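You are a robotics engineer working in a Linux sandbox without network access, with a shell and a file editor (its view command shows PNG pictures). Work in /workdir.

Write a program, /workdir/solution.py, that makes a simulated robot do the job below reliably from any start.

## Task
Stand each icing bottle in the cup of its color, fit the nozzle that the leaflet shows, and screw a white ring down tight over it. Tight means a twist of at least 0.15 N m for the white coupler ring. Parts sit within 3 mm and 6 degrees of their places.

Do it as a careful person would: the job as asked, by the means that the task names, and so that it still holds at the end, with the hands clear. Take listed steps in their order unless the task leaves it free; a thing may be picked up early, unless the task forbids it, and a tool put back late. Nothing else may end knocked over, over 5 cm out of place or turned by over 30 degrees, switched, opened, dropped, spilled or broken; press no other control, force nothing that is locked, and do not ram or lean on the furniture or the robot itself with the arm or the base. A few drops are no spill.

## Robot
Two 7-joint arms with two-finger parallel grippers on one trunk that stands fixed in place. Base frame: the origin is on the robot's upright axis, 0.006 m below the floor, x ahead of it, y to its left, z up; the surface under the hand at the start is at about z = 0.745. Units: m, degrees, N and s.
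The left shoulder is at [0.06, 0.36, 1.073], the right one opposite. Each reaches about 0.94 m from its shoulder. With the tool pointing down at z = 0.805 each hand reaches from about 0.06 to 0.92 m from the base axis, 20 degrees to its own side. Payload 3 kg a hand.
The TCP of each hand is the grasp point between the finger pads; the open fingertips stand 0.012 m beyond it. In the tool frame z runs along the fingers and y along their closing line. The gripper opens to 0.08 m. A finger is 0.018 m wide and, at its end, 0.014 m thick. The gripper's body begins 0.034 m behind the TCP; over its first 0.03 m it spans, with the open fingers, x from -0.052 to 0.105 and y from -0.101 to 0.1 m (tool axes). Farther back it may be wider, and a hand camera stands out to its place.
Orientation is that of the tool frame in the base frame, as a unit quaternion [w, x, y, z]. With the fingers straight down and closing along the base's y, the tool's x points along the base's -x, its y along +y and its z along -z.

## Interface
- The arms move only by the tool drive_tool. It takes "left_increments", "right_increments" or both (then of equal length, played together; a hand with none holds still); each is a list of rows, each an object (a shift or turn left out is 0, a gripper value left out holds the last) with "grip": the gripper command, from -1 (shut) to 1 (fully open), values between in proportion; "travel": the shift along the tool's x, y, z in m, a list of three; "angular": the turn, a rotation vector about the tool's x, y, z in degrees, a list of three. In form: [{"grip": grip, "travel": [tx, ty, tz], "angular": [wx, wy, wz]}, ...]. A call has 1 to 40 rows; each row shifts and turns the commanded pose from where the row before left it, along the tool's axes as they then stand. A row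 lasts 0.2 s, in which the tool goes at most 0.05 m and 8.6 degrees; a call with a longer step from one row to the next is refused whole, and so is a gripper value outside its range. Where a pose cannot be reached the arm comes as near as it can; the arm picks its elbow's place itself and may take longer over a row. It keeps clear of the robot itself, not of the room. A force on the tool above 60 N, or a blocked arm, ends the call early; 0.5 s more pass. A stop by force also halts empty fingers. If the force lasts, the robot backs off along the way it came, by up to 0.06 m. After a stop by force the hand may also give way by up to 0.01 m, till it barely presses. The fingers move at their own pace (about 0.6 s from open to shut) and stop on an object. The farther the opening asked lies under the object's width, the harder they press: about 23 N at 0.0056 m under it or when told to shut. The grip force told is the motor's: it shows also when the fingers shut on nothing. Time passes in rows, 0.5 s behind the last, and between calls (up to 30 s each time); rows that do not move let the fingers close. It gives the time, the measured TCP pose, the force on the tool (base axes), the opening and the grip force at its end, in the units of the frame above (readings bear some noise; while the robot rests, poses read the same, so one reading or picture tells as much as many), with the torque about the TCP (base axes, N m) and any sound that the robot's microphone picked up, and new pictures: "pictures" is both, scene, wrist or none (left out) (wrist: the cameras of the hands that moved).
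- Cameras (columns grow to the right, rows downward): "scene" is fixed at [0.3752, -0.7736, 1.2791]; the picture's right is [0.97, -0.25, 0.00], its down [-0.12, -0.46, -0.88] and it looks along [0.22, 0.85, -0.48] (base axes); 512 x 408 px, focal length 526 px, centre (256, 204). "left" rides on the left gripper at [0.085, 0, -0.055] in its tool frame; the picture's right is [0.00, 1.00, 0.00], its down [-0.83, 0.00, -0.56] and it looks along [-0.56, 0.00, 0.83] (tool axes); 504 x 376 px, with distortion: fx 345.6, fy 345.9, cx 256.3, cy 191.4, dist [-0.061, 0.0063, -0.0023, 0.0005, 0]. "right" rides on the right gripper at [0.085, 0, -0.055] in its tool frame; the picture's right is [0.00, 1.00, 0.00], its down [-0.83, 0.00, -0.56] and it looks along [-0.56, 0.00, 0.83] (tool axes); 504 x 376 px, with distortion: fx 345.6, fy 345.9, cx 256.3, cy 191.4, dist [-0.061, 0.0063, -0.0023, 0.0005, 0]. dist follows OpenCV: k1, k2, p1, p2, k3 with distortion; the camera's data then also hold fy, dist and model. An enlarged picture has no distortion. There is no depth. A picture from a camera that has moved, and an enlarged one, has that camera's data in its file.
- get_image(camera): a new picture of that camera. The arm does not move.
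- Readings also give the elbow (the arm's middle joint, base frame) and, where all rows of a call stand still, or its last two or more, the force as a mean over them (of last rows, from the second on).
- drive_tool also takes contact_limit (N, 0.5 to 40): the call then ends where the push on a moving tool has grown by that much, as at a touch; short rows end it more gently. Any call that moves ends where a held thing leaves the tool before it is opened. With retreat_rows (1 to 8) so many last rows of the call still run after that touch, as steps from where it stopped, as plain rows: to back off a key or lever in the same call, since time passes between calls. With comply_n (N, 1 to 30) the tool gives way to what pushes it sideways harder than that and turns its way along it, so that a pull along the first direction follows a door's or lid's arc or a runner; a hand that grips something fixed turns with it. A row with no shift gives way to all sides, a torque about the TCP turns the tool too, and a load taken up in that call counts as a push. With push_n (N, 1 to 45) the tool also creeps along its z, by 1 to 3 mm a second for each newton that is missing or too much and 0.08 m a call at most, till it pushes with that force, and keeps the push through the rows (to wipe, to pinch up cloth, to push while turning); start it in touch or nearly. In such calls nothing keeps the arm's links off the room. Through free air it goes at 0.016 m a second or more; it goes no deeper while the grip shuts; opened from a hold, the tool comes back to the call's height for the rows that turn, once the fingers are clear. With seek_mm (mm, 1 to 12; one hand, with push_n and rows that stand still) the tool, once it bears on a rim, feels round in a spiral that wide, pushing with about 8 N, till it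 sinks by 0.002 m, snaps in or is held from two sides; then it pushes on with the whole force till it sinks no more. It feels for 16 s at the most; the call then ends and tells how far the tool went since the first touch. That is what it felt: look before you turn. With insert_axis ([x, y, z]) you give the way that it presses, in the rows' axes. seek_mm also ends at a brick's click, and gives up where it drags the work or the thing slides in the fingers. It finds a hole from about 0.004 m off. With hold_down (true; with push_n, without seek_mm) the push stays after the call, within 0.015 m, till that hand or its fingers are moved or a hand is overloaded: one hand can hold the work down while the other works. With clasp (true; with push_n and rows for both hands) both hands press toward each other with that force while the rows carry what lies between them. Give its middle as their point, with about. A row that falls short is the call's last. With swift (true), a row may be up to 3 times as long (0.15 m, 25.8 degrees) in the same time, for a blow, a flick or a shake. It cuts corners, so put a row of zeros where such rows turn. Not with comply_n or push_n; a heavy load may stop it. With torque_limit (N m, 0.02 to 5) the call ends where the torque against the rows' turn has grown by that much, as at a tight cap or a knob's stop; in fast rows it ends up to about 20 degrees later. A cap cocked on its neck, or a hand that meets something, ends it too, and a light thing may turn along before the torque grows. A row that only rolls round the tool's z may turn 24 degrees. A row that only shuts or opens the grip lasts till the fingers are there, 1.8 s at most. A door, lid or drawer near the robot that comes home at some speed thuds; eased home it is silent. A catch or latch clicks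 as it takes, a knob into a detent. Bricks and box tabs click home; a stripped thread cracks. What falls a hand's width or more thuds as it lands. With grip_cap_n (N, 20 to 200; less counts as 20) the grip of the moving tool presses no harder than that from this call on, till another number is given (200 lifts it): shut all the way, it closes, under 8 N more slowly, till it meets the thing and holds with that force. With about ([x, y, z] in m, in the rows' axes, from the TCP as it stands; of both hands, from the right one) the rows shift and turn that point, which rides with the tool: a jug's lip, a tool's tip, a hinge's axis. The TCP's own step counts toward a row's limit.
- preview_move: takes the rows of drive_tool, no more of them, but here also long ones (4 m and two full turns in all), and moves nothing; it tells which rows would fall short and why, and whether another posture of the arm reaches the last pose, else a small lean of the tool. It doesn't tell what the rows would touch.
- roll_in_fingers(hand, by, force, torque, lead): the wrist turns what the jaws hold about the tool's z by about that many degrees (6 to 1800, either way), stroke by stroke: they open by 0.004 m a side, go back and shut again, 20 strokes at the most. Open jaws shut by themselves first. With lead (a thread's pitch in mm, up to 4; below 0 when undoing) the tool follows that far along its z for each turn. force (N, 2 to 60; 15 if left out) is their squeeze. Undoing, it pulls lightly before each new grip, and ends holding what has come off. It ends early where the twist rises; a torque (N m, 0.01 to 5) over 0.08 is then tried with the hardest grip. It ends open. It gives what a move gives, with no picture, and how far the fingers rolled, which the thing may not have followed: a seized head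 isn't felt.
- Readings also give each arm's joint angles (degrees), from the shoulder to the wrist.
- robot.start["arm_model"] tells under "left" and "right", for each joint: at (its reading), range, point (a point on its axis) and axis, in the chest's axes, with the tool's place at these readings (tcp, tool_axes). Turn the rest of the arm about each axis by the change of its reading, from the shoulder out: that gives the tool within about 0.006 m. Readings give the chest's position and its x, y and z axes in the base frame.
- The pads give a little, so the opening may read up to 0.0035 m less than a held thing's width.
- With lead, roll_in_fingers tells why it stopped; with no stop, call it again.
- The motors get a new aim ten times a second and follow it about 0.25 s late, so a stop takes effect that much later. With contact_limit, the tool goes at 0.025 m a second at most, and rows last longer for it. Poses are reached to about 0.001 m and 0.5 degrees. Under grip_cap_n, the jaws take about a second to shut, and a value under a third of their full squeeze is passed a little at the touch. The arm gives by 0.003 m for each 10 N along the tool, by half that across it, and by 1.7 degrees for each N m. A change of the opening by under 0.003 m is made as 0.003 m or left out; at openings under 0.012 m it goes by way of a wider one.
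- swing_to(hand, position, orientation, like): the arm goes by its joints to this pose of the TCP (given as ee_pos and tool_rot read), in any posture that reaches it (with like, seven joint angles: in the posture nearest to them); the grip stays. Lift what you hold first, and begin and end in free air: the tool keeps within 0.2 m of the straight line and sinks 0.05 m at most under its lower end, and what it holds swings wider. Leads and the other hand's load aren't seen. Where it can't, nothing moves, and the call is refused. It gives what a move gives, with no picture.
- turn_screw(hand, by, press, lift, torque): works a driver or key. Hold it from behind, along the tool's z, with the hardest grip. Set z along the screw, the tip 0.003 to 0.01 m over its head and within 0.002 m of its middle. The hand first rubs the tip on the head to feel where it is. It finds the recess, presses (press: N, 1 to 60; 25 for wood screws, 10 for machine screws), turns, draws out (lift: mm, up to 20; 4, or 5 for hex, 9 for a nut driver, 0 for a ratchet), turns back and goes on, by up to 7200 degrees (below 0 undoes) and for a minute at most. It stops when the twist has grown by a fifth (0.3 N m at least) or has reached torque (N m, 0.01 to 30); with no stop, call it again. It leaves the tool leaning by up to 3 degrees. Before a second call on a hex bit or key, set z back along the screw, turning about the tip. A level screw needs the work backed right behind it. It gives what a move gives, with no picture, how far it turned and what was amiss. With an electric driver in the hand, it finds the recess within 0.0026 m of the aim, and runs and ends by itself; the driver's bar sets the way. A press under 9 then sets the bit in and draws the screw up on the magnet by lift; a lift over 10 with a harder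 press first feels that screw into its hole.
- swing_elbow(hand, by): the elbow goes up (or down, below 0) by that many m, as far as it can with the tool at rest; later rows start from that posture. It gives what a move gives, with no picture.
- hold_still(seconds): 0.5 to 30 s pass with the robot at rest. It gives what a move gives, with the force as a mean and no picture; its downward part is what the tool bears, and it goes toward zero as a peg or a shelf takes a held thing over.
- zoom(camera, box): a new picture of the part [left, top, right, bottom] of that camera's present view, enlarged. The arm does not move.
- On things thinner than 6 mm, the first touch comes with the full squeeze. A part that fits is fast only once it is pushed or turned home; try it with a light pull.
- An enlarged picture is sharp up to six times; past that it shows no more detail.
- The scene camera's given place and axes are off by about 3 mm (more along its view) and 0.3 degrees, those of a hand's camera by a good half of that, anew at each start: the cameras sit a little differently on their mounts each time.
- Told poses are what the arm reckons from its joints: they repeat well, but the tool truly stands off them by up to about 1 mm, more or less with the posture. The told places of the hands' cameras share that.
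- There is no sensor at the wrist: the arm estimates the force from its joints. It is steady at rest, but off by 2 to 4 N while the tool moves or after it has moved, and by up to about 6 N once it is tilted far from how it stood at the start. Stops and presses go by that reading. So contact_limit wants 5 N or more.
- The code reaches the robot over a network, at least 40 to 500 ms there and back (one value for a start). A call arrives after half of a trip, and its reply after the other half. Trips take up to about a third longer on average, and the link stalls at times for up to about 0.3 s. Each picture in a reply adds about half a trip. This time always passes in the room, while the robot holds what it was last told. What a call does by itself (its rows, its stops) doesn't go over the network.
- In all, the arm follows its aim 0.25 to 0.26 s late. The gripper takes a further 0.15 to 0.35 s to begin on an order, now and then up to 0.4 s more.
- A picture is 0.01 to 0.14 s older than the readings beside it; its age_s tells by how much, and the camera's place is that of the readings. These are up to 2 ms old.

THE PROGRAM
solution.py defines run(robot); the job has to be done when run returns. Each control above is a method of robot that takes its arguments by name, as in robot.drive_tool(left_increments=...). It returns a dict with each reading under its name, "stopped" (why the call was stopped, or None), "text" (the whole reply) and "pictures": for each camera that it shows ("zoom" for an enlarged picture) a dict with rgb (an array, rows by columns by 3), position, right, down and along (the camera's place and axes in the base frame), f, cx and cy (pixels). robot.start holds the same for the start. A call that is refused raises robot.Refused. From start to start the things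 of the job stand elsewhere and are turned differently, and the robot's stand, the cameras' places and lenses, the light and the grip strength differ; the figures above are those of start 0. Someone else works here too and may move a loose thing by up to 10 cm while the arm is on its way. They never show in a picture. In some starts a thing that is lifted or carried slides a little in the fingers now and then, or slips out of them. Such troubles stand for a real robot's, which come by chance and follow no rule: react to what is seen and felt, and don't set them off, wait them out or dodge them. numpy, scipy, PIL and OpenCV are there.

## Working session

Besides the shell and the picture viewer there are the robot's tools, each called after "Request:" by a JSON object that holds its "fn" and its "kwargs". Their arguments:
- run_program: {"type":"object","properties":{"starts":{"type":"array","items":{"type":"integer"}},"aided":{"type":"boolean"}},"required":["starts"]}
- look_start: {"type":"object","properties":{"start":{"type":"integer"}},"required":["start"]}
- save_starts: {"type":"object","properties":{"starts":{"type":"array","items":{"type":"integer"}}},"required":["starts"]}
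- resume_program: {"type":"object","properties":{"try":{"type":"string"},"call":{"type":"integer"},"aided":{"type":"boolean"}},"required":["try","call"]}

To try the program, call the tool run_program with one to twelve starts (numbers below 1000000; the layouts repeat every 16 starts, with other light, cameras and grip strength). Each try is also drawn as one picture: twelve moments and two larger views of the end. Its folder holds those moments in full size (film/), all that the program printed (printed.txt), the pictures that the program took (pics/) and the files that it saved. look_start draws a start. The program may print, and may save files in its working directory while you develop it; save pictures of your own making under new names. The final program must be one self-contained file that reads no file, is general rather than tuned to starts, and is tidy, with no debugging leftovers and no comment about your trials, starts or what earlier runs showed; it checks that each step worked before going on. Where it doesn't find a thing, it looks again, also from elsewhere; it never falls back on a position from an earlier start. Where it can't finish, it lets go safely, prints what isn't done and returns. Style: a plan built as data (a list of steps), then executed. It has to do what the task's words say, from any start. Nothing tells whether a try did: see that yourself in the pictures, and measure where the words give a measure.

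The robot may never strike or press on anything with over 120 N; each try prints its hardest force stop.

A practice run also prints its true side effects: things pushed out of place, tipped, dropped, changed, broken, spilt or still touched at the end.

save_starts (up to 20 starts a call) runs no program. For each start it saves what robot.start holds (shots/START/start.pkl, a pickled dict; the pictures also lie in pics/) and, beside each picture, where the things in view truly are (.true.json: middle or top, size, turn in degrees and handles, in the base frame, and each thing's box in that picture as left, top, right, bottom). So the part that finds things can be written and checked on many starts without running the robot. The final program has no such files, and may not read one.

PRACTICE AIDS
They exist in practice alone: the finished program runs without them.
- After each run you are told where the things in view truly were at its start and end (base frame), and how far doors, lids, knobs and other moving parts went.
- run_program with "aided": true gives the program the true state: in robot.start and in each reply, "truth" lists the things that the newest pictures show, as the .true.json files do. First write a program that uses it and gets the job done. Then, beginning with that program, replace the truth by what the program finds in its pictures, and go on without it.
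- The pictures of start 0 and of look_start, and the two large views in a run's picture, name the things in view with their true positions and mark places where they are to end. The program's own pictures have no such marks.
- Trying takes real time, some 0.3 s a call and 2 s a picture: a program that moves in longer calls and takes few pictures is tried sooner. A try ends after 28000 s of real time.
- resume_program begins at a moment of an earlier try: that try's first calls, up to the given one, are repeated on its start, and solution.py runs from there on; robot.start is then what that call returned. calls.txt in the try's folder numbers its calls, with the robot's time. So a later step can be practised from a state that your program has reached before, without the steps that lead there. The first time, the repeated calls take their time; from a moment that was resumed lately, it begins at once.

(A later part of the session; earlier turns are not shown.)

Request:
{"fn": "run_program", "kwargs": {"starts": [331,332,333,334,335,336,337,338,339,340,341,342]}}

```text
start 331: the program ran to its end; ended at 1220 s after 796 calls; force stops 0; side effects: none; picture: runs/062_start331/film.png
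truly, at the start (base frame, m): pink icing bottle middle [0.519, 0.208, 0.786], turned 108.0 degrees; gold star nozzle middle [0.56, -0.085, 0.764], turned -17.0 degrees; yellow icing bottle middle [0.609, 0.195, 0.786], turned 128.0 degrees; silver round nozzle middle [0.47, -0.221, 0.764], turned 79.0 degrees; green icing bottle middle [0.747, 0.038, 0.786], turned 125.0 degrees; blue ribbon nozzle middle [0.861, -0.197, 0.774], turned -37.0 degrees; white coupler ring middle [0.553, -0.265, 0.751], turned -94.0 degrees; white coupler ring middle [0.685, -0.214, 0.751], turned -134.0 degrees; white coupler ring middle [0.604, -0.425, 0.751], turned -120.0 degrees; nozzle peg board middle [0.84, -0.257, 0.752], turned -84.0 degrees
truly, at the end (base frame, m): pink icing bottle middle [0.657, 0.089, 0.79], turned -13.0 degrees; gold star nozzle middle [0.657, 0.089, 0.845], turned -94.0 degrees; yellow icing bottle middle [0.669, 0.004, 0.79], turned 88.0 degrees; silver round nozzle middle [0.669, 0.004, 0.845], turned -6.0 degrees; green icing bottle middle [0.681, -0.079, 0.79], turned 80.0 degrees; blue ribbon nozzle middle [0.681, -0.08, 0.845], turned -65.0 degrees; white coupler ring middle [0.669, 0.004, 0.821], turned -41.0 degrees; white coupler ring middle [0.657, 0.089, 0.821], turned -88.0 degrees; white coupler ring middle [0.681, -0.079, 0.821], turned -29.0 degrees
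the ring on the pink bottle took 0.28 N m
the ring on the yellow bottle took 0.32 N m
the ring on the green bottle took 0.29 N m
All done.

start 332: the program ran to its end; ended at 1302 s after 818 calls; force stops 0; side effects: none; picture: runs/062_start332/film.png
truly, at the start (base frame, m): pink icing bottle middle [0.466, 0.201, 0.776], turned -61.0 degrees; gold star nozzle middle [0.469, -0.258, 0.754], turned 90.0 degrees; yellow icing bottle middle [0.675, -0.112, 0.776], turned -93.0 degrees; silver round nozzle middle [0.405, -0.139, 0.754], turned -160.0 degrees; green icing bottle middle [0.639, 0.133, 0.776], turned -40.0 degrees; blue ribbon nozzle middle [0.55, -0.343, 0.744], turned 78.0 degrees; white coupler ring middle [0.447, -0.045, 0.741], turned 52.0 degrees; white coupler ring middle [0.524, -0.578, 0.741], turned -123.0 degrees; white coupler ring middle [0.787, -0.46, 0.741], turned 48.0 degrees; nozzle peg board middle [0.606, -0.369, 0.742], turned -107.0 degrees; leaflet middle [0.873, -0.154, 0.876], turned -105.0 degrees
truly, at the end (base frame, m): pink icing bottle middle [0.557, -0.029, 0.78], turned -128.0 degrees; gold star nozzle middle [0.557, -0.03, 0.836], turned 51.0 degrees; yellow icing bottle middle [0.555, -0.114, 0.78], turned -111.0 degrees; silver round nozzle middle [0.555, -0.114, 0.836], turned -176.0 degrees; green icing bottle middle [0.555, -0.2, 0.78], turned -28.0 degrees; blue ribbon nozzle middle [0.555, -0.2, 0.836], turned 57.0 degrees; white coupler ring middle [0.557, -0.029, 0.812], turned 62.0 degrees; white coupler ring middle [0.555, -0.2, 0.812], turned -20.0 degrees; white coupler ring middle [0.555, -0.114, 0.812], turned 137.0 degrees
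the ring on the pink bottle took 0.32 N m
the ring on the yellow bottle took 0.28 N m
the ring on the green bottle took 0.28 N m
All done.

start 333: the program ran to its end; ended at 1113 s after 823 calls; force stops 0; side effects: none; picture: runs/062_start333/film.png
truly, at the start (base frame, m): pink icing bottle middle [0.758, 0.171, 0.783], turned -14.0 degrees; gold star nozzle middle [0.42, -0.051, 0.761], turned -139.0 degrees; yellow icing bottle middle [0.767, 0.263, 0.783], turned 10.0 degrees; silver round nozzle middle [0.804, -0.26, 0.761], turned 26.0 degrees; green icing bottle middle [0.452, 0.237, 0.783], turned 96.0 degrees; blue ribbon nozzle middle [0.526, -0.371, 0.761], turned -165.0 degrees; white coupler ring middle [0.565, -0.269, 0.749], turned -124.0 degrees; white coupler ring middle [0.531, -0.195, 0.749], turned -83.0 degrees; white coupler ring middle [0.516, 0.015, 0.749], turned 2.0 degrees; nozzle peg board middle [0.72, -0.211, 0.75], turned -93.0 degrees
truly, at the end (base frame, m): pink icing bottle middle [0.648, 0.126, 0.787], turned -67.0 degrees; gold star nozzle middle [0.648, 0.125, 0.841], turned -157.0 degrees; yellow icing bottle middle [0.643, 0.043, 0.787], turned 17.0 degrees; silver round nozzle middle [0.643, 0.043, 0.841], turned 18.0 degrees; green icing bottle middle [0.64, -0.04, 0.787], turned 102.0 degrees; blue ribbon nozzle middle [0.64, -0.04, 0.841], turned -135.0 degrees; white coupler ring middle [0.64, -0.04, 0.818], turned 49.0 degrees; white coupler ring middle [0.643, 0.043, 0.818], turned 75.0 degrees; white coupler ring middle [0.648, 0.126, 0.818], turned 115.0 degrees
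the ring on the pink bottle took 0.48 N m
the ring on the yellow bottle took 0.46 N m
the ring on the green bottle took 0.46 N m
All done.

start 334: the program ran to its end; ended at 1176 s after 861 calls; force stops 0; side effects: none; picture: runs/062_start334/film.png
truly, at the start (base frame, m): pink icing bottle middle [0.718, -0.018, 0.776], turned -67.0 degrees; gold star nozzle middle [0.714, -0.232, 0.754], turned 137.0 degrees; yellow icing bottle middle [0.498, 0.121, 0.776], turned -7.0 degrees; silver round nozzle middle [0.389, -0.323, 0.754], turned 21.0 degrees; green icing bottle middle [0.704, -0.159, 0.776], turned 68.0 degrees; blue ribbon nozzle middle [0.709, -0.298, 0.754], turned -177.0 degrees; white coupler ring middle [0.454, -0.148, 0.741], turned 71.0 degrees; white coupler ring middle [0.476, -0.397, 0.741], turned 46.0 degrees; white coupler ring middle [0.582, -0.607, 0.741], turned -69.0 degrees; nozzle peg board middle [0.63, -0.392, 0.742], turned -97.0 degrees; leaflet middle [0.875, -0.262, 0.863], turned -104.0 degrees
truly, at the end (base frame, m): pink icing bottle middle [0.585, -0.046, 0.781], turned 173.0 degrees; gold star nozzle middle [0.585, -0.046, 0.837], turned 31.0 degrees; yellow icing bottle middle [0.572, -0.133, 0.781], turned 133.0 degrees; silver round nozzle middle [0.573, -0.133, 0.837], turned 144.0 degrees; green icing bottle middle [0.561, -0.218, 0.781], turned -74.0 degrees; blue ribbon nozzle middle [0.562, -0.218, 0.837], turned 80.0 degrees; white coupler ring middle [0.585, -0.046, 0.813], turned 161.0 degrees; white coupler ring middle [0.572, -0.133, 0.813], turned 34.0 degrees; white coupler ring middle [0.561, -0.218, 0.813], turned 57.0 degrees
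the ring on the pink bottle took 0.33 N m
the ring on the yellow bottle took 0.18 N m
screw the ring on the yellow bottle tight: the ring may not be tight yet
the ring on the yellow bottle took 0.27 N m
the ring on the green bottle took 0.25 N m
All done.

start 335: the program ran to its end; ended at 1291 s after 982 calls; force stops 0; side effects: none; picture: runs/062_start335/film.png
truly, at the start (base frame, m): pink icing bottle middle [0.671, 0.326, 0.787], turned 30.0 degrees; gold star nozzle middle [0.48, -0.162, 0.763], turned -21.0 degrees; yellow icing bottle middle [0.74, 0.031, 0.787], turned -49.0 degrees; silver round nozzle middle [0.855, -0.243, 0.763], turned 82.0 degrees; green icing bottle middle [0.482, 0.043, 0.787], turned -31.0 degrees; blue ribbon nozzle middle [0.455, -0.057, 0.763], turned -36.0 degrees; white coupler ring middle [0.87, -0.148, 0.749], turned -133.0 degrees; white coupler ring middle [0.642, -0.227, 0.749], turned -109.0 degrees; white coupler ring middle [0.524, -0.257, 0.749], turned 105.0 degrees; nozzle peg board middle [0.725, -0.127, 0.75], turned -86.0 degrees
truly, at the end (base frame, m): pink icing bottle middle [0.614, 0.208, 0.791], turned 99.0 degrees; gold star nozzle middle [0.613, 0.208, 0.85], turned 93.0 degrees; yellow icing bottle middle [0.618, 0.117, 0.791], turned 48.0 degrees; silver round nozzle middle [0.618, 0.116, 0.85], turned 163.0 degrees; green icing bottle middle [0.624, 0.025, 0.791], turned 2.0 degrees; blue ribbon nozzle middle [0.624, 0.025, 0.85], turned -1.0 degrees; white coupler ring middle [0.618, 0.117, 0.825], turned -33.0 degrees; white coupler ring middle [0.614, 0.208, 0.825], turned -82.0 degrees; white coupler ring middle [0.624, 0.025, 0.825], turned 96.0 degrees
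fit the nozzle on the green bottle: the blue nozzle is no longer where it was
the ring on the pink bottle took 0.32 N m
the ring on the yellow bottle took 0.35 N m
the ring on the green bottle took 0.46 N m
All done.

start 336: the program ran to its end; ended at 1455 s after 851 calls; force stops 0; side effects: none; picture: runs/062_start336/film.png
truly, at the start (base frame, m): pink icing bottle middle [0.73, 0.175, 0.786], turned -68.0 degrees; gold star nozzle middle [0.519, -0.066, 0.765], turned 117.0 degrees; yellow icing bottle middle [0.641, 0.297, 0.786], turned -24.0 degrees; silver round nozzle middle [0.619, -0.281, 0.765], turned -99.0 degrees; green icing bottle middle [0.538, 0.212, 0.786], turned -22.0 degrees; blue ribbon nozzle middle [0.562, 0.07, 0.765], turned 121.0 degrees; white coupler ring middle [0.749, 0.105, 0.753], turned 13.0 degrees; white coupler ring middle [0.66, -0.172, 0.753], turned -121.0 degrees; white coupler ring middle [0.705, -0.313, 0.753], turned -53.0 degrees; nozzle peg board middle [0.772, -0.211, 0.754], turned -84.0 degrees
truly, at the end (base frame, m): pink icing bottle middle [0.647, 0.108, 0.79], turned -156.0 degrees; gold star nozzle middle [0.647, 0.108, 0.843], turned -3.0 degrees; yellow icing bottle middle [0.656, 0.028, 0.79], turned 154.0 degrees; silver round nozzle middle [0.656, 0.028, 0.843], turned 148.0 degrees; green icing bottle middle [0.664, -0.053, 0.79], turned -173.0 degrees; blue ribbon nozzle middle [0.664, -0.053, 0.843], turned -19.0 degrees; white coupler ring middle [0.647, 0.108, 0.82], turned 69.0 degrees; white coupler ring middle [0.656, 0.028, 0.82], turned -83.0 degrees; white coupler ring middle [0.664, -0.053, 0.82], turned 0.0 degrees
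the ring on the pink bottle took 0.31 N m
the ring on the yellow bottle took 0.42 N m
the ring on the green bottle took 0.32 N m
All done.

start 337: the program ran to its end; ended at 1351 s after 852 calls; force stops 0; side effects: none; picture: runs/062_start337/film.png
truly, at the start (base frame, m): pink icing bottle middle [0.619, 0.355, 0.78], turned -11.0 degrees; gold star nozzle middle [0.698, -0.332, 0.758], turned 34.0 degrees; yellow icing bottle middle [0.758, -0.088, 0.78], turned 155.0 degrees; silver round nozzle middle [0.694, -0.187, 0.746], turned -110.0 degrees; green icing bottle middle [0.549, -0.119, 0.78], turned -145.0 degrees; blue ribbon nozzle middle [0.834, -0.191, 0.758], turned 34.0 degrees; white coupler ring middle [0.65, -0.197, 0.745], turned -114.0 degrees; white coupler ring middle [0.546, -0.197, 0.745], turned 4.0 degrees; white coupler ring middle [0.632, -0.373, 0.745], turned -76.0 degrees; leaflet middle [0.894, 0.133, 0.87], turned -76.0 degrees; nozzle peg board middle [0.773, -0.248, 0.746], turned -81.0 degrees
truly, at the end (base frame, m): pink icing bottle middle [0.634, 0.07, 0.784], turned 41.0 degrees; gold star nozzle middle [0.634, 0.07, 0.839], turned 140.0 degrees; yellow icing bottle middle [0.646, -0.015, 0.784], turned -91.0 degrees; silver round nozzle middle [0.646, -0.015, 0.839], turned 121.0 degrees; green icing bottle middle [0.659, -0.098, 0.784], turned 172.0 degrees; blue ribbon nozzle middle [0.659, -0.099, 0.839], turned -38.0 degrees; white coupler ring middle [0.634, 0.07, 0.816], turned 156.0 degrees; white coupler ring middle [0.646, -0.015, 0.816], turned -98.0 degrees; white coupler ring middle [0.659, -0.098, 0.816], turned 55.0 degrees
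the ring on the pink bottle took 0.31 N m
the ring on the yellow bottle took 0.31 N m
the ring on the green bottle took 0.32 N m
All done.

start 338: the program ran to its end; ended at 987 s after 757 calls; force stops 0; side effects: none; picture: runs/062_start338/film.png
truly, at the start (base frame, m): pink icing bottle middle [0.555, 0.224, 0.781], turned -40.0 degrees; gold star nozzle middle [0.474, -0.485, 0.76], turned -142.0 degrees; yellow icing bottle middle [0.678, 0.143, 0.781], turned -5.0 degrees; silver round nozzle middle [0.739, -0.339, 0.76], turned 132.0 degrees; green icing bottle middle [0.689, 0.349, 0.781], turned -2.0 degrees; blue ribbon nozzle middle [0.671, -0.115, 0.76], turned -45.0 degrees; white coupler ring middle [0.339, -0.313, 0.747], turned 93.0 degrees; white coupler ring middle [0.451, -0.244, 0.747], turned 78.0 degrees; white coupler ring middle [0.487, -0.421, 0.747], turned -22.0 degrees; nozzle peg board middle [0.642, -0.326, 0.748], turned -92.0 degrees; leaflet middle [0.865, -0.001, 0.875], turned -104.0 degrees
truly, at the end (base frame, m): pink icing bottle middle [0.562, 0.008, 0.785], turned -113.0 degrees; gold star nozzle middle [0.562, 0.007, 0.838], turned -143.0 degrees; yellow icing bottle middle [0.56, -0.073, 0.785], turned -103.0 degrees; silver round nozzle middle [0.559, -0.073, 0.838], turned 50.0 degrees; green icing bottle middle [0.556, -0.156, 0.785], turned -132.0 degrees; blue ribbon nozzle middle [0.556, -0.157, 0.838], turned -135.0 degrees; white coupler ring middle [0.56, -0.073, 0.816], turned 106.0 degrees; white coupler ring middle [0.562, 0.008, 0.816], turned 115.0 degrees; white coupler ring middle [0.556, -0.156, 0.816], turned 8.0 degrees
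fit the nozzle on the pink bottle: the gold nozzle is no longer where it was
the ring on the pink bottle took 0.21 N m
the ring on the yellow bottle took 0.24 N m
the ring on the green bottle took 0.25 N m
All done.

start 339: the program ran to its end; ended at 1433 s after 856 calls; force stops 0; side effects: none; picture: runs/062_start339/film.png
truly, at the start (base frame, m): pink icing bottle middle [0.752, 0.024, 0.787], turned -171.0 degrees; gold star nozzle middle [0.521, -0.213, 0.765], turned 137.0 degrees; yellow icing bottle middle [0.501, 0.167, 0.787], turned -115.0 degrees; silver round nozzle middle [0.572, -0.443, 0.765], turned 49.0 degrees; green icing bottle middle [0.743, -0.06, 0.787], turned -56.0 degrees; blue ribbon nozzle middle [0.825, -0.473, 0.765], turned 96.0 degrees; white coupler ring middle [0.752, -0.192, 0.752], turned 143.0 degrees; white coupler ring middle [0.571, -0.544, 0.752], turned -158.0 degrees; white coupler ring middle [0.613, -0.364, 0.752], turned 70.0 degrees; nozzle peg board middle [0.697, -0.387, 0.753], turned -92.0 degrees
truly, at the end (base frame, m): pink icing bottle middle [0.62, -0.049, 0.791], turned -125.0 degrees; gold star nozzle middle [0.62, -0.05, 0.846], turned -152.0 degrees; yellow icing bottle middle [0.617, -0.134, 0.791], turned -108.0 degrees; silver round nozzle middle [0.616, -0.134, 0.846], turned 102.0 degrees; green icing bottle middle [0.613, -0.219, 0.791], turned -23.0 degrees; blue ribbon nozzle middle [0.614, -0.219, 0.846], turned 155.0 degrees; white coupler ring middle [0.62, -0.049, 0.823], turned 35.0 degrees; white coupler ring middle [0.613, -0.219, 0.823], turned 52.0 degrees; white coupler ring middle [0.617, -0.134, 0.823], turned -75.0 degrees
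the ring on the pink bottle took 0.39 N m
the ring on the yellow bottle took 0.35 N m
the ring on the green bottle took 0.40 N m
All done.

start 340: the program ran to its end; ended at 1153 s after 834 calls; force stops 0; side effects: none; picture: runs/062_start340/film.png
truly, at the start (base frame, m): pink icing bottle middle [0.656, 0.157, 0.789], turned -40.0 degrees; gold star nozzle middle [0.729, -0.074, 0.768], turned 118.0 degrees; yellow icing bottle middle [0.714, -0.189, 0.789], turned -37.0 degrees; silver round nozzle middle [0.548, -0.401, 0.768], turned -179.0 degrees; green icing bottle middle [0.553, 0.053, 0.789], turned 53.0 degrees; blue ribbon nozzle middle [0.407, -0.183, 0.768], turned -155.0 degrees; white coupler ring middle [0.823, -0.405, 0.755], turned -27.0 degrees; white coupler ring middle [0.463, -0.488, 0.755], turned 91.0 degrees; white coupler ring middle [0.487, -0.385, 0.755], turned -145.0 degrees; nozzle peg board middle [0.69, -0.351, 0.756], turned -93.0 degrees
truly, at the end (base frame, m): pink icing bottle middle [0.614, -0.014, 0.793], turned 147.0 degrees; gold star nozzle middle [0.614, -0.015, 0.847], turned -29.0 degrees; yellow icing bottle middle [0.612, -0.098, 0.793], turned -11.0 degrees; silver round nozzle middle [0.612, -0.098, 0.847], turned -132.0 degrees; green icing bottle middle [0.608, -0.18, 0.793], turned 32.0 degrees; blue ribbon nozzle middle [0.608, -0.18, 0.847], turned -175.0 degrees; white coupler ring middle [0.612, -0.098, 0.824], turned 99.0 degrees; white coupler ring middle [0.608, -0.18, 0.824], turned 173.0 degrees; white coupler ring middle [0.614, -0.014, 0.824], turned 163.0 degrees
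the ring on the pink bottle took 0.46 N m
the ring on the yellow bottle took 0.48 N m
the ring on the green bottle took 0.40 N m
All done.

start 341: the program ran to its end; ended at 1548 s after 868 calls; force stops 0; side effects: none; picture: runs/062_start341/film.png
truly, at the start (base frame, m): pink icing bottle middle [0.413, 0.174, 0.78], turned -124.0 degrees; gold star nozzle middle [0.653, 0.061, 0.758], turned 85.0 degrees; yellow icing bottle middle [0.468, 0.429, 0.78], turned 96.0 degrees; silver round nozzle middle [0.407, -0.014, 0.758], turned -60.0 degrees; green icing bottle middle [0.565, 0.399, 0.78], turned -142.0 degrees; blue ribbon nozzle middle [0.662, -0.082, 0.768], turned 52.0 degrees; white coupler ring middle [0.51, -0.221, 0.745], turned 23.0 degrees; white coupler ring middle [0.512, -0.311, 0.745], turned 157.0 degrees; white coupler ring middle [0.616, -0.378, 0.745], turned 12.0 degrees; nozzle peg board middle [0.684, -0.109, 0.746], turned -85.0 degrees; leaflet middle [0.884, 0.089, 0.873], turned -87.0 degrees
truly, at the end (base frame, m): pink icing bottle middle [0.567, 0.151, 0.784], turned -60.0 degrees; gold star nozzle middle [0.567, 0.15, 0.84], turned 148.0 degrees; yellow icing bottle middle [0.57, 0.065, 0.784], turned 167.0 degrees; silver round nozzle middle [0.57, 0.065, 0.84], turned 7.0 degrees; green icing bottle middle [0.575, -0.02, 0.784], turned -164.0 degrees; blue ribbon nozzle middle [0.575, -0.02, 0.84], turned 76.0 degrees; white coupler ring middle [0.567, 0.151, 0.816], turned 111.0 degrees; white coupler ring middle [0.57, 0.065, 0.816], turned -90.0 degrees; white coupler ring middle [0.575, -0.02, 0.816], turned 90.0 degrees
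the ring on the pink bottle took 0.35 N m
the ring on the yellow bottle took 0.36 N m
the ring on the green bottle took 0.28 N m
All done.

start 342: the program ran to its end; ended at 1263 s after 912 calls; force stops 0; side effects: none; picture: runs/062_start342/film.png
truly, at the start (base frame, m): pink icing bottle middle [0.614, 0.332, 0.787], turned -142.0 degrees; gold star nozzle middle [0.663, -0.206, 0.763], turned 18.0 degrees; yellow icing bottle middle [0.711, 0.266, 0.787], turned -151.0 degrees; silver round nozzle middle [0.738, 0.151, 0.763], turned -144.0 degrees; green icing bottle middle [0.513, 0.22, 0.787], turned 118.0 degrees; blue ribbon nozzle middle [0.854, -0.08, 0.763], turned 83.0 degrees; white coupler ring middle [0.555, -0.034, 0.749], turned 122.0 degrees; white coupler ring middle [0.816, 0.036, 0.749], turned -109.0 degrees; white coupler ring middle [0.602, -0.272, 0.749], turned -119.0 degrees; nozzle peg board middle [0.809, -0.126, 0.75], turned -76.0 degrees; leaflet middle [0.964, 0.091, 0.87], turned -77.0 degrees
truly, at the end (base frame, m): pink icing bottle middle [0.637, 0.181, 0.791], turned 146.0 degrees; gold star nozzle middle [0.637, 0.181, 0.85], turned -30.0 degrees; yellow icing bottle middle [0.659, 0.093, 0.791], turned -17.0 degrees; silver round nozzle middle [0.659, 0.093, 0.85], turned -6.0 degrees; green icing bottle middle [0.682, 0.005, 0.791], turned 50.0 degrees; blue ribbon nozzle middle [0.682, 0.005, 0.85], turned -7.0 degrees; white coupler ring middle [0.637, 0.181, 0.825], turned 178.0 degrees; white coupler ring middle [0.659, 0.093, 0.825], turned 34.0 degrees; white coupler ring middle [0.682, 0.005, 0.825], turned -60.0 degrees
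the ring on the pink bottle took 0.38 N m
the ring on the yellow bottle took 0.34 N m
the ring on the green bottle took 0.44 N m
All done.
```

```bash
cd /workdir; ls -lt dev | head -80; ls runs | head -40
```

```text
total 6988
-rwxr-xr-x 1 agent agent     550 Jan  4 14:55 sum.sh
-rw-r--r-- 1 agent agent    6832 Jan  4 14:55 tail.py
-rw-r--r-- 1 agent agent     121 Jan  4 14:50 cfg.py
-rw-r--r-- 1 agent agent    1102 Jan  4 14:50 e_cup3.py
-rw-r--r-- 1 agent agent    1126 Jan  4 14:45 e_cup2.py
-rw-r--r-- 1 agent agent  577022 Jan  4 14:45 v.png
-rw-r--r-- 1 agent agent    1268 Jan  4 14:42 e_cup.py
-rw-r--r-- 1 agent agent     539 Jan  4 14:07 r5.py
-rw-r--r-- 1 agent agent    1259 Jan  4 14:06 r16.py
-rw-r--r-- 1 agent agent     893 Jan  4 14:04 e_zoom.py
-rw-r--r-- 1 agent agent     812 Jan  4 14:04 r15.py
-rwxr-xr-x 1 agent agent     203 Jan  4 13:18 raw.sh
-rwxr-xr-x 1 agent agent     299 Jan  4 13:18 ev.sh
-rw-r--r-- 1 agent agent     620 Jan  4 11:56 e_lvl.py
-rw-r--r-- 1 agent agent     433 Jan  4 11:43 r14.py
-rw-r--r-- 1 agent agent  132975 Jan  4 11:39 r9.pkl
-rw-r--r-- 1 agent agent    1189 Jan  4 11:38 r9.py
-rw-r--r-- 1 agent agent     852 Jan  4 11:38 r13.py
-rw-r--r-- 1 agent agent    1005 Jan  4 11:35 r12.py
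-rw-r--r-- 1 agent agent    2667 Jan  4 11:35 r11.out
-rw-r--r-- 1 agent agent   71410 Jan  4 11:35 r11.pkl
-rw-r--r-- 1 agent agent    1207 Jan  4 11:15 r11.py
-rw-r--r-- 1 agent agent   72763 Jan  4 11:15 r6.pkl
-rw-r--r-- 1 agent agent    1763 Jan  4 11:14 r6.py
-rw-r--r-- 1 agent agent     753 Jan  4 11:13 r10.py
-rw-r--r-- 1 agent agent   14204 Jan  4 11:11 vision_043.py
-rw-r--r-- 1 agent agent  591059 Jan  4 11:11 v8.png
-rw-r--r-- 1 agent agent     978 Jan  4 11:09 r8.py
-rw-r--r-- 1 agent agent    1014 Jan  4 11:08 r7.py
-rw-r--r-- 1 agent agent     874 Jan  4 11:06 r4.py
-rw-r--r-- 1 agent agent   54372 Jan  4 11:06 r3.pkl
-rw-r--r-- 1 agent agent    1423 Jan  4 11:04 r3.py
-rw-r--r-- 1 agent agent    1125 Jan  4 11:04 r2.py
-rw-r--r-- 1 agent agent     643 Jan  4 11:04 r1.py
-rw-r--r-- 1 agent agent    4475 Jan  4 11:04 vlib.py
-rw-r--r-- 1 agent agent   89059 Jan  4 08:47 solution_043.py
-rw-r--r-- 1 agent agent     492 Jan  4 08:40 e_neck.py
-rw-r--r-- 1 agent agent      56 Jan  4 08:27 e_bottles.py
-rw-r--r-- 1 agent agent   88605 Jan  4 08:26 solution_037.py
-rw-r--r-- 1 agent agent     956 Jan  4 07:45 v16.py
-rw-r--r-- 1 agent agent    1840 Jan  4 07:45 v15.py
-rw-r--r-- 1 agent agent    1745 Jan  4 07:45 v14.py
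-rw-r--r-- 1 agent agent     748 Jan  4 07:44 v13.py
-rw-r--r-- 1 agent agent    1988 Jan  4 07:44 v12.py
-rw-r--r-- 1 agent agent     466 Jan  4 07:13 u3.py
-rw-r--r-- 1 agent agent     639 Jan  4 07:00 e33.py
-rw-r--r-- 1 agent agent     964 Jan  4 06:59 u2.py
-rw-r--r-- 1 agent agent     632 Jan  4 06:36 elb.py
-rw-r--r-- 1 agent agent     412 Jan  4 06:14 pic.py
-rw-r--r-- 1 agent agent    1539 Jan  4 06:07 e32.py
-rw-r--r-- 1 agent agent     932 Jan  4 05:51 e31.py
-rw-r--r-- 1 agent agent     902 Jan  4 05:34 e30.py
-rw-r--r-- 1 agent agent    1725 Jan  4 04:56 p2.py
-rw-r--r-- 1 agent agent    1046 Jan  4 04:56 v9.py
-rw-r--r-- 1 agent agent    1593 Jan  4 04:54 t2.py
-rw-r--r-- 1 agent agent     627 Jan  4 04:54 t1.py
-rw-r--r-- 1 agent agent  216071 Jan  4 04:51 v1.png
-rw-r--r-- 1 agent agent    1257 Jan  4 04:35 e20.py
-rw-r--r-- 1 agent agent     332 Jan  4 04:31 w1.py
-rw-r--r-- 1 agent agent     587 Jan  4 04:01 h1.py
-rw-r--r-- 1 agent agent     583 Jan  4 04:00 u1.py
-rwxr-xr-x 1 agent agent     164 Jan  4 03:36 show.sh
-rw-r--r-- 1 agent agent     526 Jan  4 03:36 ed.py
-rw-r--r-- 1 agent agent     563 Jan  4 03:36 h2.py
-rw-r--r-- 1 agent agent     716 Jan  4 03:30 p1.py
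-rw-r--r-- 1 agent agent     146 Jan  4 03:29 v11.py
-rwxr-xr-x 1 agent agent     203 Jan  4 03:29 build.sh
-rw-r--r-- 1 agent agent     337 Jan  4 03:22 v10.py
-rw-r--r-- 1 agent agent    1051 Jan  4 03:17 v8.py
-rw-r--r-- 1 agent agent    1679 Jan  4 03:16 v7.py
-rw-r--r-- 1 agent agent    1089 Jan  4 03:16 v6.py
-rw-r--r-- 1 agent agent    1787 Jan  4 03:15 v5.py
-rw-r--r-- 1 agent agent     701 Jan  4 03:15 truths.py
-rw-r--r-- 1 agent agent     811 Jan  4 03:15 v4.py
-rw-r--r-- 1 agent agent     529 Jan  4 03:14 v3.py
-rw-r--r-- 1 agent agent     682 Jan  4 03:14 v2.py
-rw-r--r-- 1 agent agent     687 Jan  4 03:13 v1.py
-rw-r--r-- 1 agent agent    1300 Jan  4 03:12 f3.py
-rw-r--r-- 1 agent agent     993 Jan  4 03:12 f2.py
003_start0
004_start0
005_start0
006_start0
007_start0
007_start16
007_start32
008_start0
009_start48
009_start64
010_start64
011_start64
012_start64
013_start64
014_start48
015_start48
016_start48
017_start48
018_start101
018_start104
018_start106
018_start107
018_start113
018_start124
019_start101
019_start102
019_start103
019_start104
019_start106
019_start107
019_start109
019_start110
019_start111
019_start113
019_start124
019_start98
020_start109
020_start110
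020_start98
021_start109
```

View /workdir/runs/062_start338/film.png

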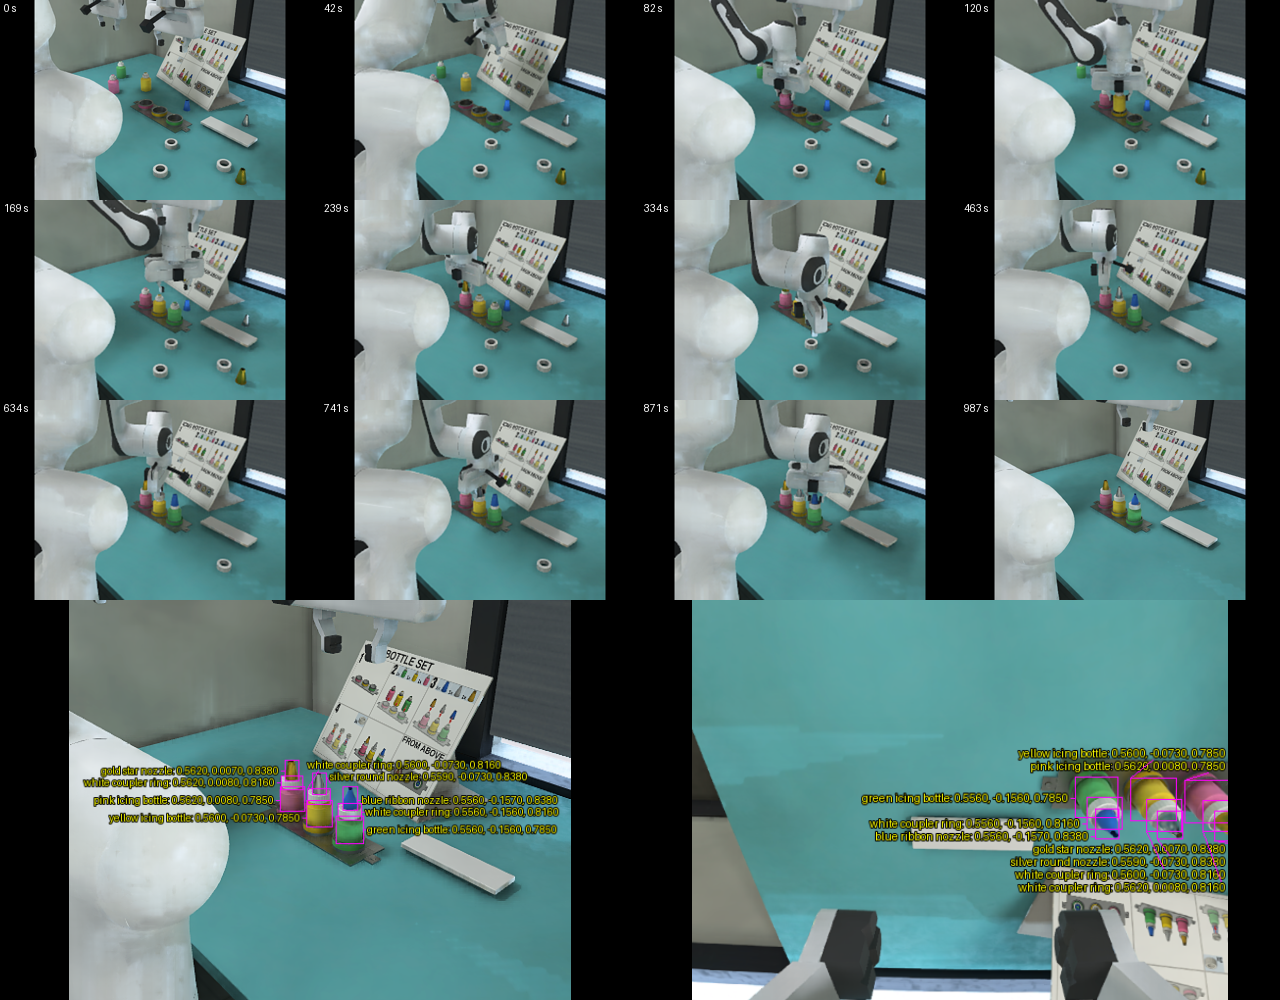

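```bash
cd /workdir; ls -t dev | tail -n +80; grep -ln "undo\|loosen\|back" dev/*.py | head -20; for f in dev/e30.py dev/e31.py dev/e32.py dev/e33.py dev/e20.py; do echo "## $f"; cat $f; done
```

```text
f1.py
c1.py
e11.py
e10.py
e9.py
e8.py
scr.py
e7.py
e6.py
g.py
e5.py
e3b.py
e4.py
e3.py
meas.py
e2.py
mont.py
e1.py
xlib.py
m_scene1.png
m_scene0.png
montage.py
dev/e10.py
dev/e8.py
dev/e_neck.py
dev/f2.py
dev/solution_037.py
dev/solution_043.py
dev/tail.py
dev/v11.py
dev/v12.py
dev/v16.py
## dev/e30.py

def run(robot):
    robot=_Robot(robot)
    arm=Arm.__new__(Arm); arm.robot=robot; arm.side='right'; arm.sign=-1; arm.note(robot.start)
    arm.shoulder=np.add(robot.start['chest position'], robot.start['arm_model']['right']['point'][0])
    spot=arm.tool.pos.copy()
    def yaws():
        T=robot.get_image(camera='right')['truth']
        T=[t for t in T if norm((np.array(t['centre'])-spot)[:2])<0.02]
        return {t['name'].split()[-1][0]:(t['yaw'],t['tilt']) for t in T}
    for newtons in (0,25,45,52):
        p=Press(arm,spot)
        if newtons: p.__enter__(); p.bear(newtons)
        a=yaws(); T=[]; F=[]
        for k in range(12):
            if newtons: p.bear(newtons)
            arm.roll(10,5.1); T.append(arm.torque[2]); F.append(arm.force[2]-p.idle[2])
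        _print(newtons,'T %.3f sd %.3f F %.1f'%(np.mean(T),np.std(T),np.mean(F)),T,a,yaws())
        if newtons: p.__exit__()
## dev/e31.py

def run(robot):
    robot=_Robot(robot)
    arm=Arm.__new__(Arm); arm.robot=robot; arm.side='right'; arm.sign=-1; arm.note(robot.start)
    arm.shoulder=np.add(robot.start['chest position'], robot.start['arm_model']['right']['point'][0])
    spot=arm.tool.pos.copy()
    def yaws():
        T=robot.get_image(camera='right')['truth']
        T={t['name'].split()[-1][0]:t for t in T if norm((np.array(t['centre'])-spot)[:2])<0.02}
        return 'b %d r-b %d n-b %d tilt %d %s'%(T['b']['yaw'],(T['r']['yaw']-T['b']['yaw'])%360,(T['n']['yaw']-T['b']['yaw'])%360,T['b']['tilt'],T['b']['centre'])
    _print(yaws())
    with Press(arm,spot) as p:
      for newtons in (10,15,20,25,30,35,40,45,50):
        T=[]; F=[]
        for k in range(3):
            p.bear(newtons)
            arm.roll(10,5.1); T.append(arm.torque[2]); F.append(arm.force-p.idle)
        _print(newtons,'T %.3f F %s'%(np.mean(T),np.mean(F,0).round(1)),yaws())
## dev/e32.py

def bear(self, want):
    arm = self.arm
    for n in range(9):
        more = np.clip(want - (arm.force - self.idle), -14, 14)
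        if abs(more[2]) < 2.5 and norm(more[:2]) < 4:
            return
        across = self.CREEP * more[2] * unit((arm.shoulder - arm.tool.pos) * (X + Y)) - self.GIVE_ACROSS * more
        off = (arm.tool.pos + across - self.spot) * (X + Y)
        across -= off * max(0, 1 - 5 * MM / norm(off))
        by = across * (X + Y) - self.GIVE * more * Z
        self.offset += by
        self.check(arm.shift(by, 2))
def run(robot):
    robot=_Robot(robot)
    arm=Arm.__new__(Arm); arm.robot=robot; arm.side='right'; arm.sign=-1; arm.note(robot.start)
    arm.shoulder=np.add(robot.start['chest position'], robot.start['arm_model']['right']['point'][0])
    spot=arm.tool.pos.copy()
    def yaws():
        T=robot.get_image(camera='right')['truth']
        T={t['name'].split()[-1][0]:t for t in T if norm((np.array(t['centre'])-spot)[:2])<0.02}
        return 'b %d r-b %d tilt %d %s'%(T['b']['yaw'],(T['r']['yaw']-T['b']['yaw'])%360,T['b']['tilt'],T['b']['centre'])
    for want in ((0,0,45),(6,0,45),(-6,0,45),(0,6,45),(10,0,45),(-10,0,45),(0,10,45)):
      with Press(arm,spot) as p:
        T=[]; F=[]; p.bear(40)
        for k in range(12):
            bear(p,np.array(want))
            arm.roll(10,5.1); T.append(arm.torque[2]); F.append(arm.force-p.idle)
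        _print(want,'T %.3f sd %.2f F %s'%(np.mean(T),np.std(T),np.mean(F,0).round(1)),_mm(arm.tool.pos-spot),yaws())
      _print('   ',yaws())
## dev/e33.py

def run(robot):
    r=robot.drive_tool(left_increments=[{'angular':[0,0,14.5]}]*14)
    for k in range(9):
        w,x,y,z=r['left_tool_rot']; R=Rotation.from_quat([x,y,z,w]).as_matrix()
        T=robot.get_image(camera='scene')['truth']+robot.get_image(camera='left')['truth']
        T={t['name'][:6]:(t['centre'],t['tilt']) for t in T if t['centre'][2]>0.78 and abs(t['centre'][1]-0.115)<0.02 and t['centre'][0]<0.7}
        _print(r['left_ee_pos'],r['left_contact_force'],'lean %.1f xhead %.0f'%(angle(-R[:,2],Z),angle_about(X,R[:,0],Z)),r['stopped'],T.get('white '))
        r=robot.drive_tool(left_increments=[{'angular':[0,0,6]}])
## dev/e20.py

def run(robot):
    np.set_printoptions(precision=1,suppress=True)
    r=robot.hold_still(seconds=0.5)
    side='left' if r['left_grip_force']>5 else 'right'
    arm=Arm.__new__(Arm); arm.robot=robot; arm.side=side; arm.sign=1 if side=='left' else -1; arm.note(r); arm.shoulder=np.array([0.06,0.36*arm.sign,1.073])
    near=arm.tool
    def tr():
        T=robot.get_image(camera=side)['truth']; T=[t for t in T if t['name'].split()[-1] in('bottle','ring','nozzle','caddy') and norm((np.array(t['centre'])-near.pos)[:2])<0.02 or 'caddy' in t['name']]
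        return [(t['name'][-6:],((np.array(t['centre'])-(near.pos if 'caddy' in t['name'] else arm.tool.pos))*1e3).round(1).tolist(),t.get('tilt')) for t in T]
    print(tr())
    for off in ((0,0),(1.5,0),(0,2.5),(-4,0),(0,-4)):
        p=near.shifted(np.array([*off,0])*MM); arm.move(p); arm.settle(p)
        t=arm.feel(p.shifted(-32*MM*Z)); print(off,'touch',t,(arm.tool.pos-near.pos)*1e3,arm.force)
        c=r['clock']
        r=robot.drive_tool(**{side+'_increments':[{'travel':[0,0,0]}]*3},push_n=8,seek_mm=4); arm.note(r)
        print('   seek',(arm.tool.pos-near.pos)*1e3,arm.force,str(r['stopped'])[28:80]); print('   ',tr())
        arm.move(arm.tool.shifted((near.pos-arm.tool.pos)*Z),5*MM)
```

```bash
cd /workdir; grep -l "r-b" runs/*/printed.txt | head; for f in $(grep -l "n-b" runs/*/printed.txt | head -4); do echo "## $f"; cut -c1-160 $f | head -14; done; cat dev/e8.py dev/e10.py dev/e11.py | cut -c1-220
```

```text
runs/029_start113/printed.txt
runs/030_start113/printed.txt
## runs/029_start113/printed.txt
b 75 r-b 259 n-b 133 tilt 0 [0.659, -0.099, 0.784]
10 T 0.120 F [-0.  -2.7  9.7] b 52 r-b 259 n-b 133 tilt 0 [0.658, -0.099, 0.784]
15 T 0.160 F [-0.6 -4.2 14.5] b 31 r-b 258 n-b 133 tilt 0 [0.658, -0.099, 0.784]
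20 T 0.147 F [ 0.1 -3.6 20.7] b 9 r-b 256 n-b 133 tilt 0 [0.658, -0.099, 0.784]
25 T 0.247 F [-2.8 -5.5 24.8] b -19 r-b 255 n-b 133 tilt 0 [0.658, -0.098, 0.784]
30 T 0.327 F [-3.4 -4.1 30.2] b -47 r-b 254 n-b 133 tilt 0 [0.659, -0.098, 0.784]
35 T 0.260 F [-1.6 -2.8 33.7] b -77 r-b 254 n-b 133 tilt 0 [0.66, -0.1, 0.784]
40 T 0.360 F [-3.8  0.2 39.8] b -99 r-b 246 n-b 133 tilt 0 [0.66, -0.1, 0.784]
45 T 0.457 F [-1.8  2.1 46.3] b -125 r-b 245 n-b 133 tilt 0 [0.659, -0.1, 0.784]
50 T 0.437 F [ 1.1  2.2 49.9] b -153 r-b 244 n-b 133 tilt 0 [0.659, -0.1, 0.784]
def run(robot):
    x=X(robot); h='right'; s=Scr(x,h,[0.655,0.0275])
    s.st('0'); s.press(8); s.turn(90,dz=0.0007); s.relax()
    for k in range(3):
        x.grip(h,0.056); s.turn(-330,24); x.grip(h,0); s.press(10); s.turn(330,24,dz=0.0026 if k<2 else 0.0013); s.st('run'); s.relax()
    x.grip(h,0.056); s.turn(-250,24); x.grip(h,0); s.st('ready')
    def probe(sign,a=25):
        s.turn(sign*a,6); t0=s.T(); r=s.rel(); return t0,r
    for P in (10,15,20,25,30):
        s.press(P); a=probe(1); s.st('fwd%d'%P); s.relax(); print('   unload dT',round(a[0]-s.T(),2))
    for P in (10,15,20,25,30,35):
        s.press(P); a=probe(-1,15); s.st('back%d'%P)
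    s.press(45); a=probe(1,100); s.st('fwd45'); s.relax(); print('   unload dT',round(a[0]-s.T(),2))
    for P in (10,15,20,25,30,35,40,45):
        s.press(P); a=probe(-1,15); s.st('back%d'%P)
    s.relax()
    print(' '*3000)
def run(robot):
    x=X(robot); h='right'
    def sh(t):
        l=x.last; print(t,l['clock'],l[h+'_ee_pos'],l[h+'_joint angles'],'E',l[h+'_elbow'],l[h+'_contact_force'],[s for s in l['text'].split('\n') if 'reach' in s or 'stop' in s])
    print({k:v for k,v in robot.preview_move(right_increments=x.rows(h,[1.2,0,0.9],step=9)+[{'angular':[0,0,170]}]).items() if k!='truth'})
    print({k:v for k,v in robot.preview_move(right_increments=x.rows(h,[0.5,-0.2,0.9],step=9)).items() if k!='truth'})
    x.call('swing_to',hand='left',position=[0.36,0.38,1.15],orientation=R2q(DOWN),like=[0,-50,0,150,0,80,0]); h='left'; sh('park'); print(x.last['text'][-400:]); h='right'
    for p,R,t in [([0.45,-0.2,1.05],Ry(-25)@DOWN,'fwd25 high'),([0.38,-0.4,1.05],Ry(-25)@DOWN,'fwd25 near'),([0.65,-0.4,1.05],Ry(-25)@DOWN,'fwd25 far'),([0.55,-0.2,0.88],DOWN,'down'),
        ([0.55,-0.2,0.88],Ry(-52)@DOWN,'fwd52'),([0.55,-0.2,0.88],DOWN,'down'),([0.55,-0.2,0.88],Ry(33)@DOWN,'back33'),([0.55,-0.2,0.88],Ry(52)@DOWN,'back52'),([0.55,-0.2,0.88],DOWN,'down'),
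        ([0.55,-0.2,0.9],Rz(90)@Ry(-52)@DOWN,'toleft52'),([0.55,-0.2,0.9],Rz(90)@Ry(33)@DOWN,'toright33'),([0.55,-0.2,0.88],DOWN,'down'),
        ([0.55,-0.2,0.9],Rz(-70)@Ry(-52)@DOWN,'toright52'),([0.55,-0.2,0.9],Rz(-70)@Ry(33)@DOWN,'toleft33'),([0.55,-0.2,0.88],DOWN,'down'),([0.33,-0.3,0.80],DOWN,'near'),([0.55,-0.2,0.88],DOWN,'down'),([0.5,0.25,0.95],DO
        x.move(h,p,R,step=0.049,ang=8.5); sh(t)
    for p in ([0.55,-0.2,0.88],[0.55,-0.2,0.88],[0.552,-0.2,0.88],[0.552,-0.201,0.88],[0.55,-0.2,0.879],[0.55,-0.2,0.86],[0.55,-0.2,0.88]):
        x.move(h,p,DOWN); sh(str(p))
    x.call('swing_elbow',hand=h,by=0.1); sh('elbow up')
    x.call('swing_to',hand=h,position=[0.55,-0.2,0.95],orientation=R2q(DOWN),like=[18,0,0,130,0,45,18]); sh('swing')
    x.call('swing_to',hand=h,position=[0.65,0.0,0.95],orientation=R2q(Rz(180)@DOWN),like=[31,0,0,130,0,45,-149]); sh('swing')
    print(' '*3000)
def run(robot):
    x=X(robot); h='right'; s=Scr(x,h,[0.655,0.0275]); Z=0.7453; S=0.954
    s.st('0'); x.grip(h,0.056)
    c=np.array([0.6555,0.028,Z+0.087*S+0.012])
    x.move(h,c+[0,0,0.006]); x.grip(h,0.031); x.move(h,c+[0,0,0.004]); s.st('above'); x.pic('right')
    x.move(h,c+[0,0,-0.01],step=0.002,contact_limit=6); s.st('touch'); s.c=x.pose(h)[0]; x.pic('right')
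    for P in (12,20,30,40,50):
        s.press(P); s.st('P%d'%P)
        for k in range(3): s.turn(12,6); s.st('  turn')
    x.pic('right')
    s.relax(); s.st('end')
    print(' '*3000)
```

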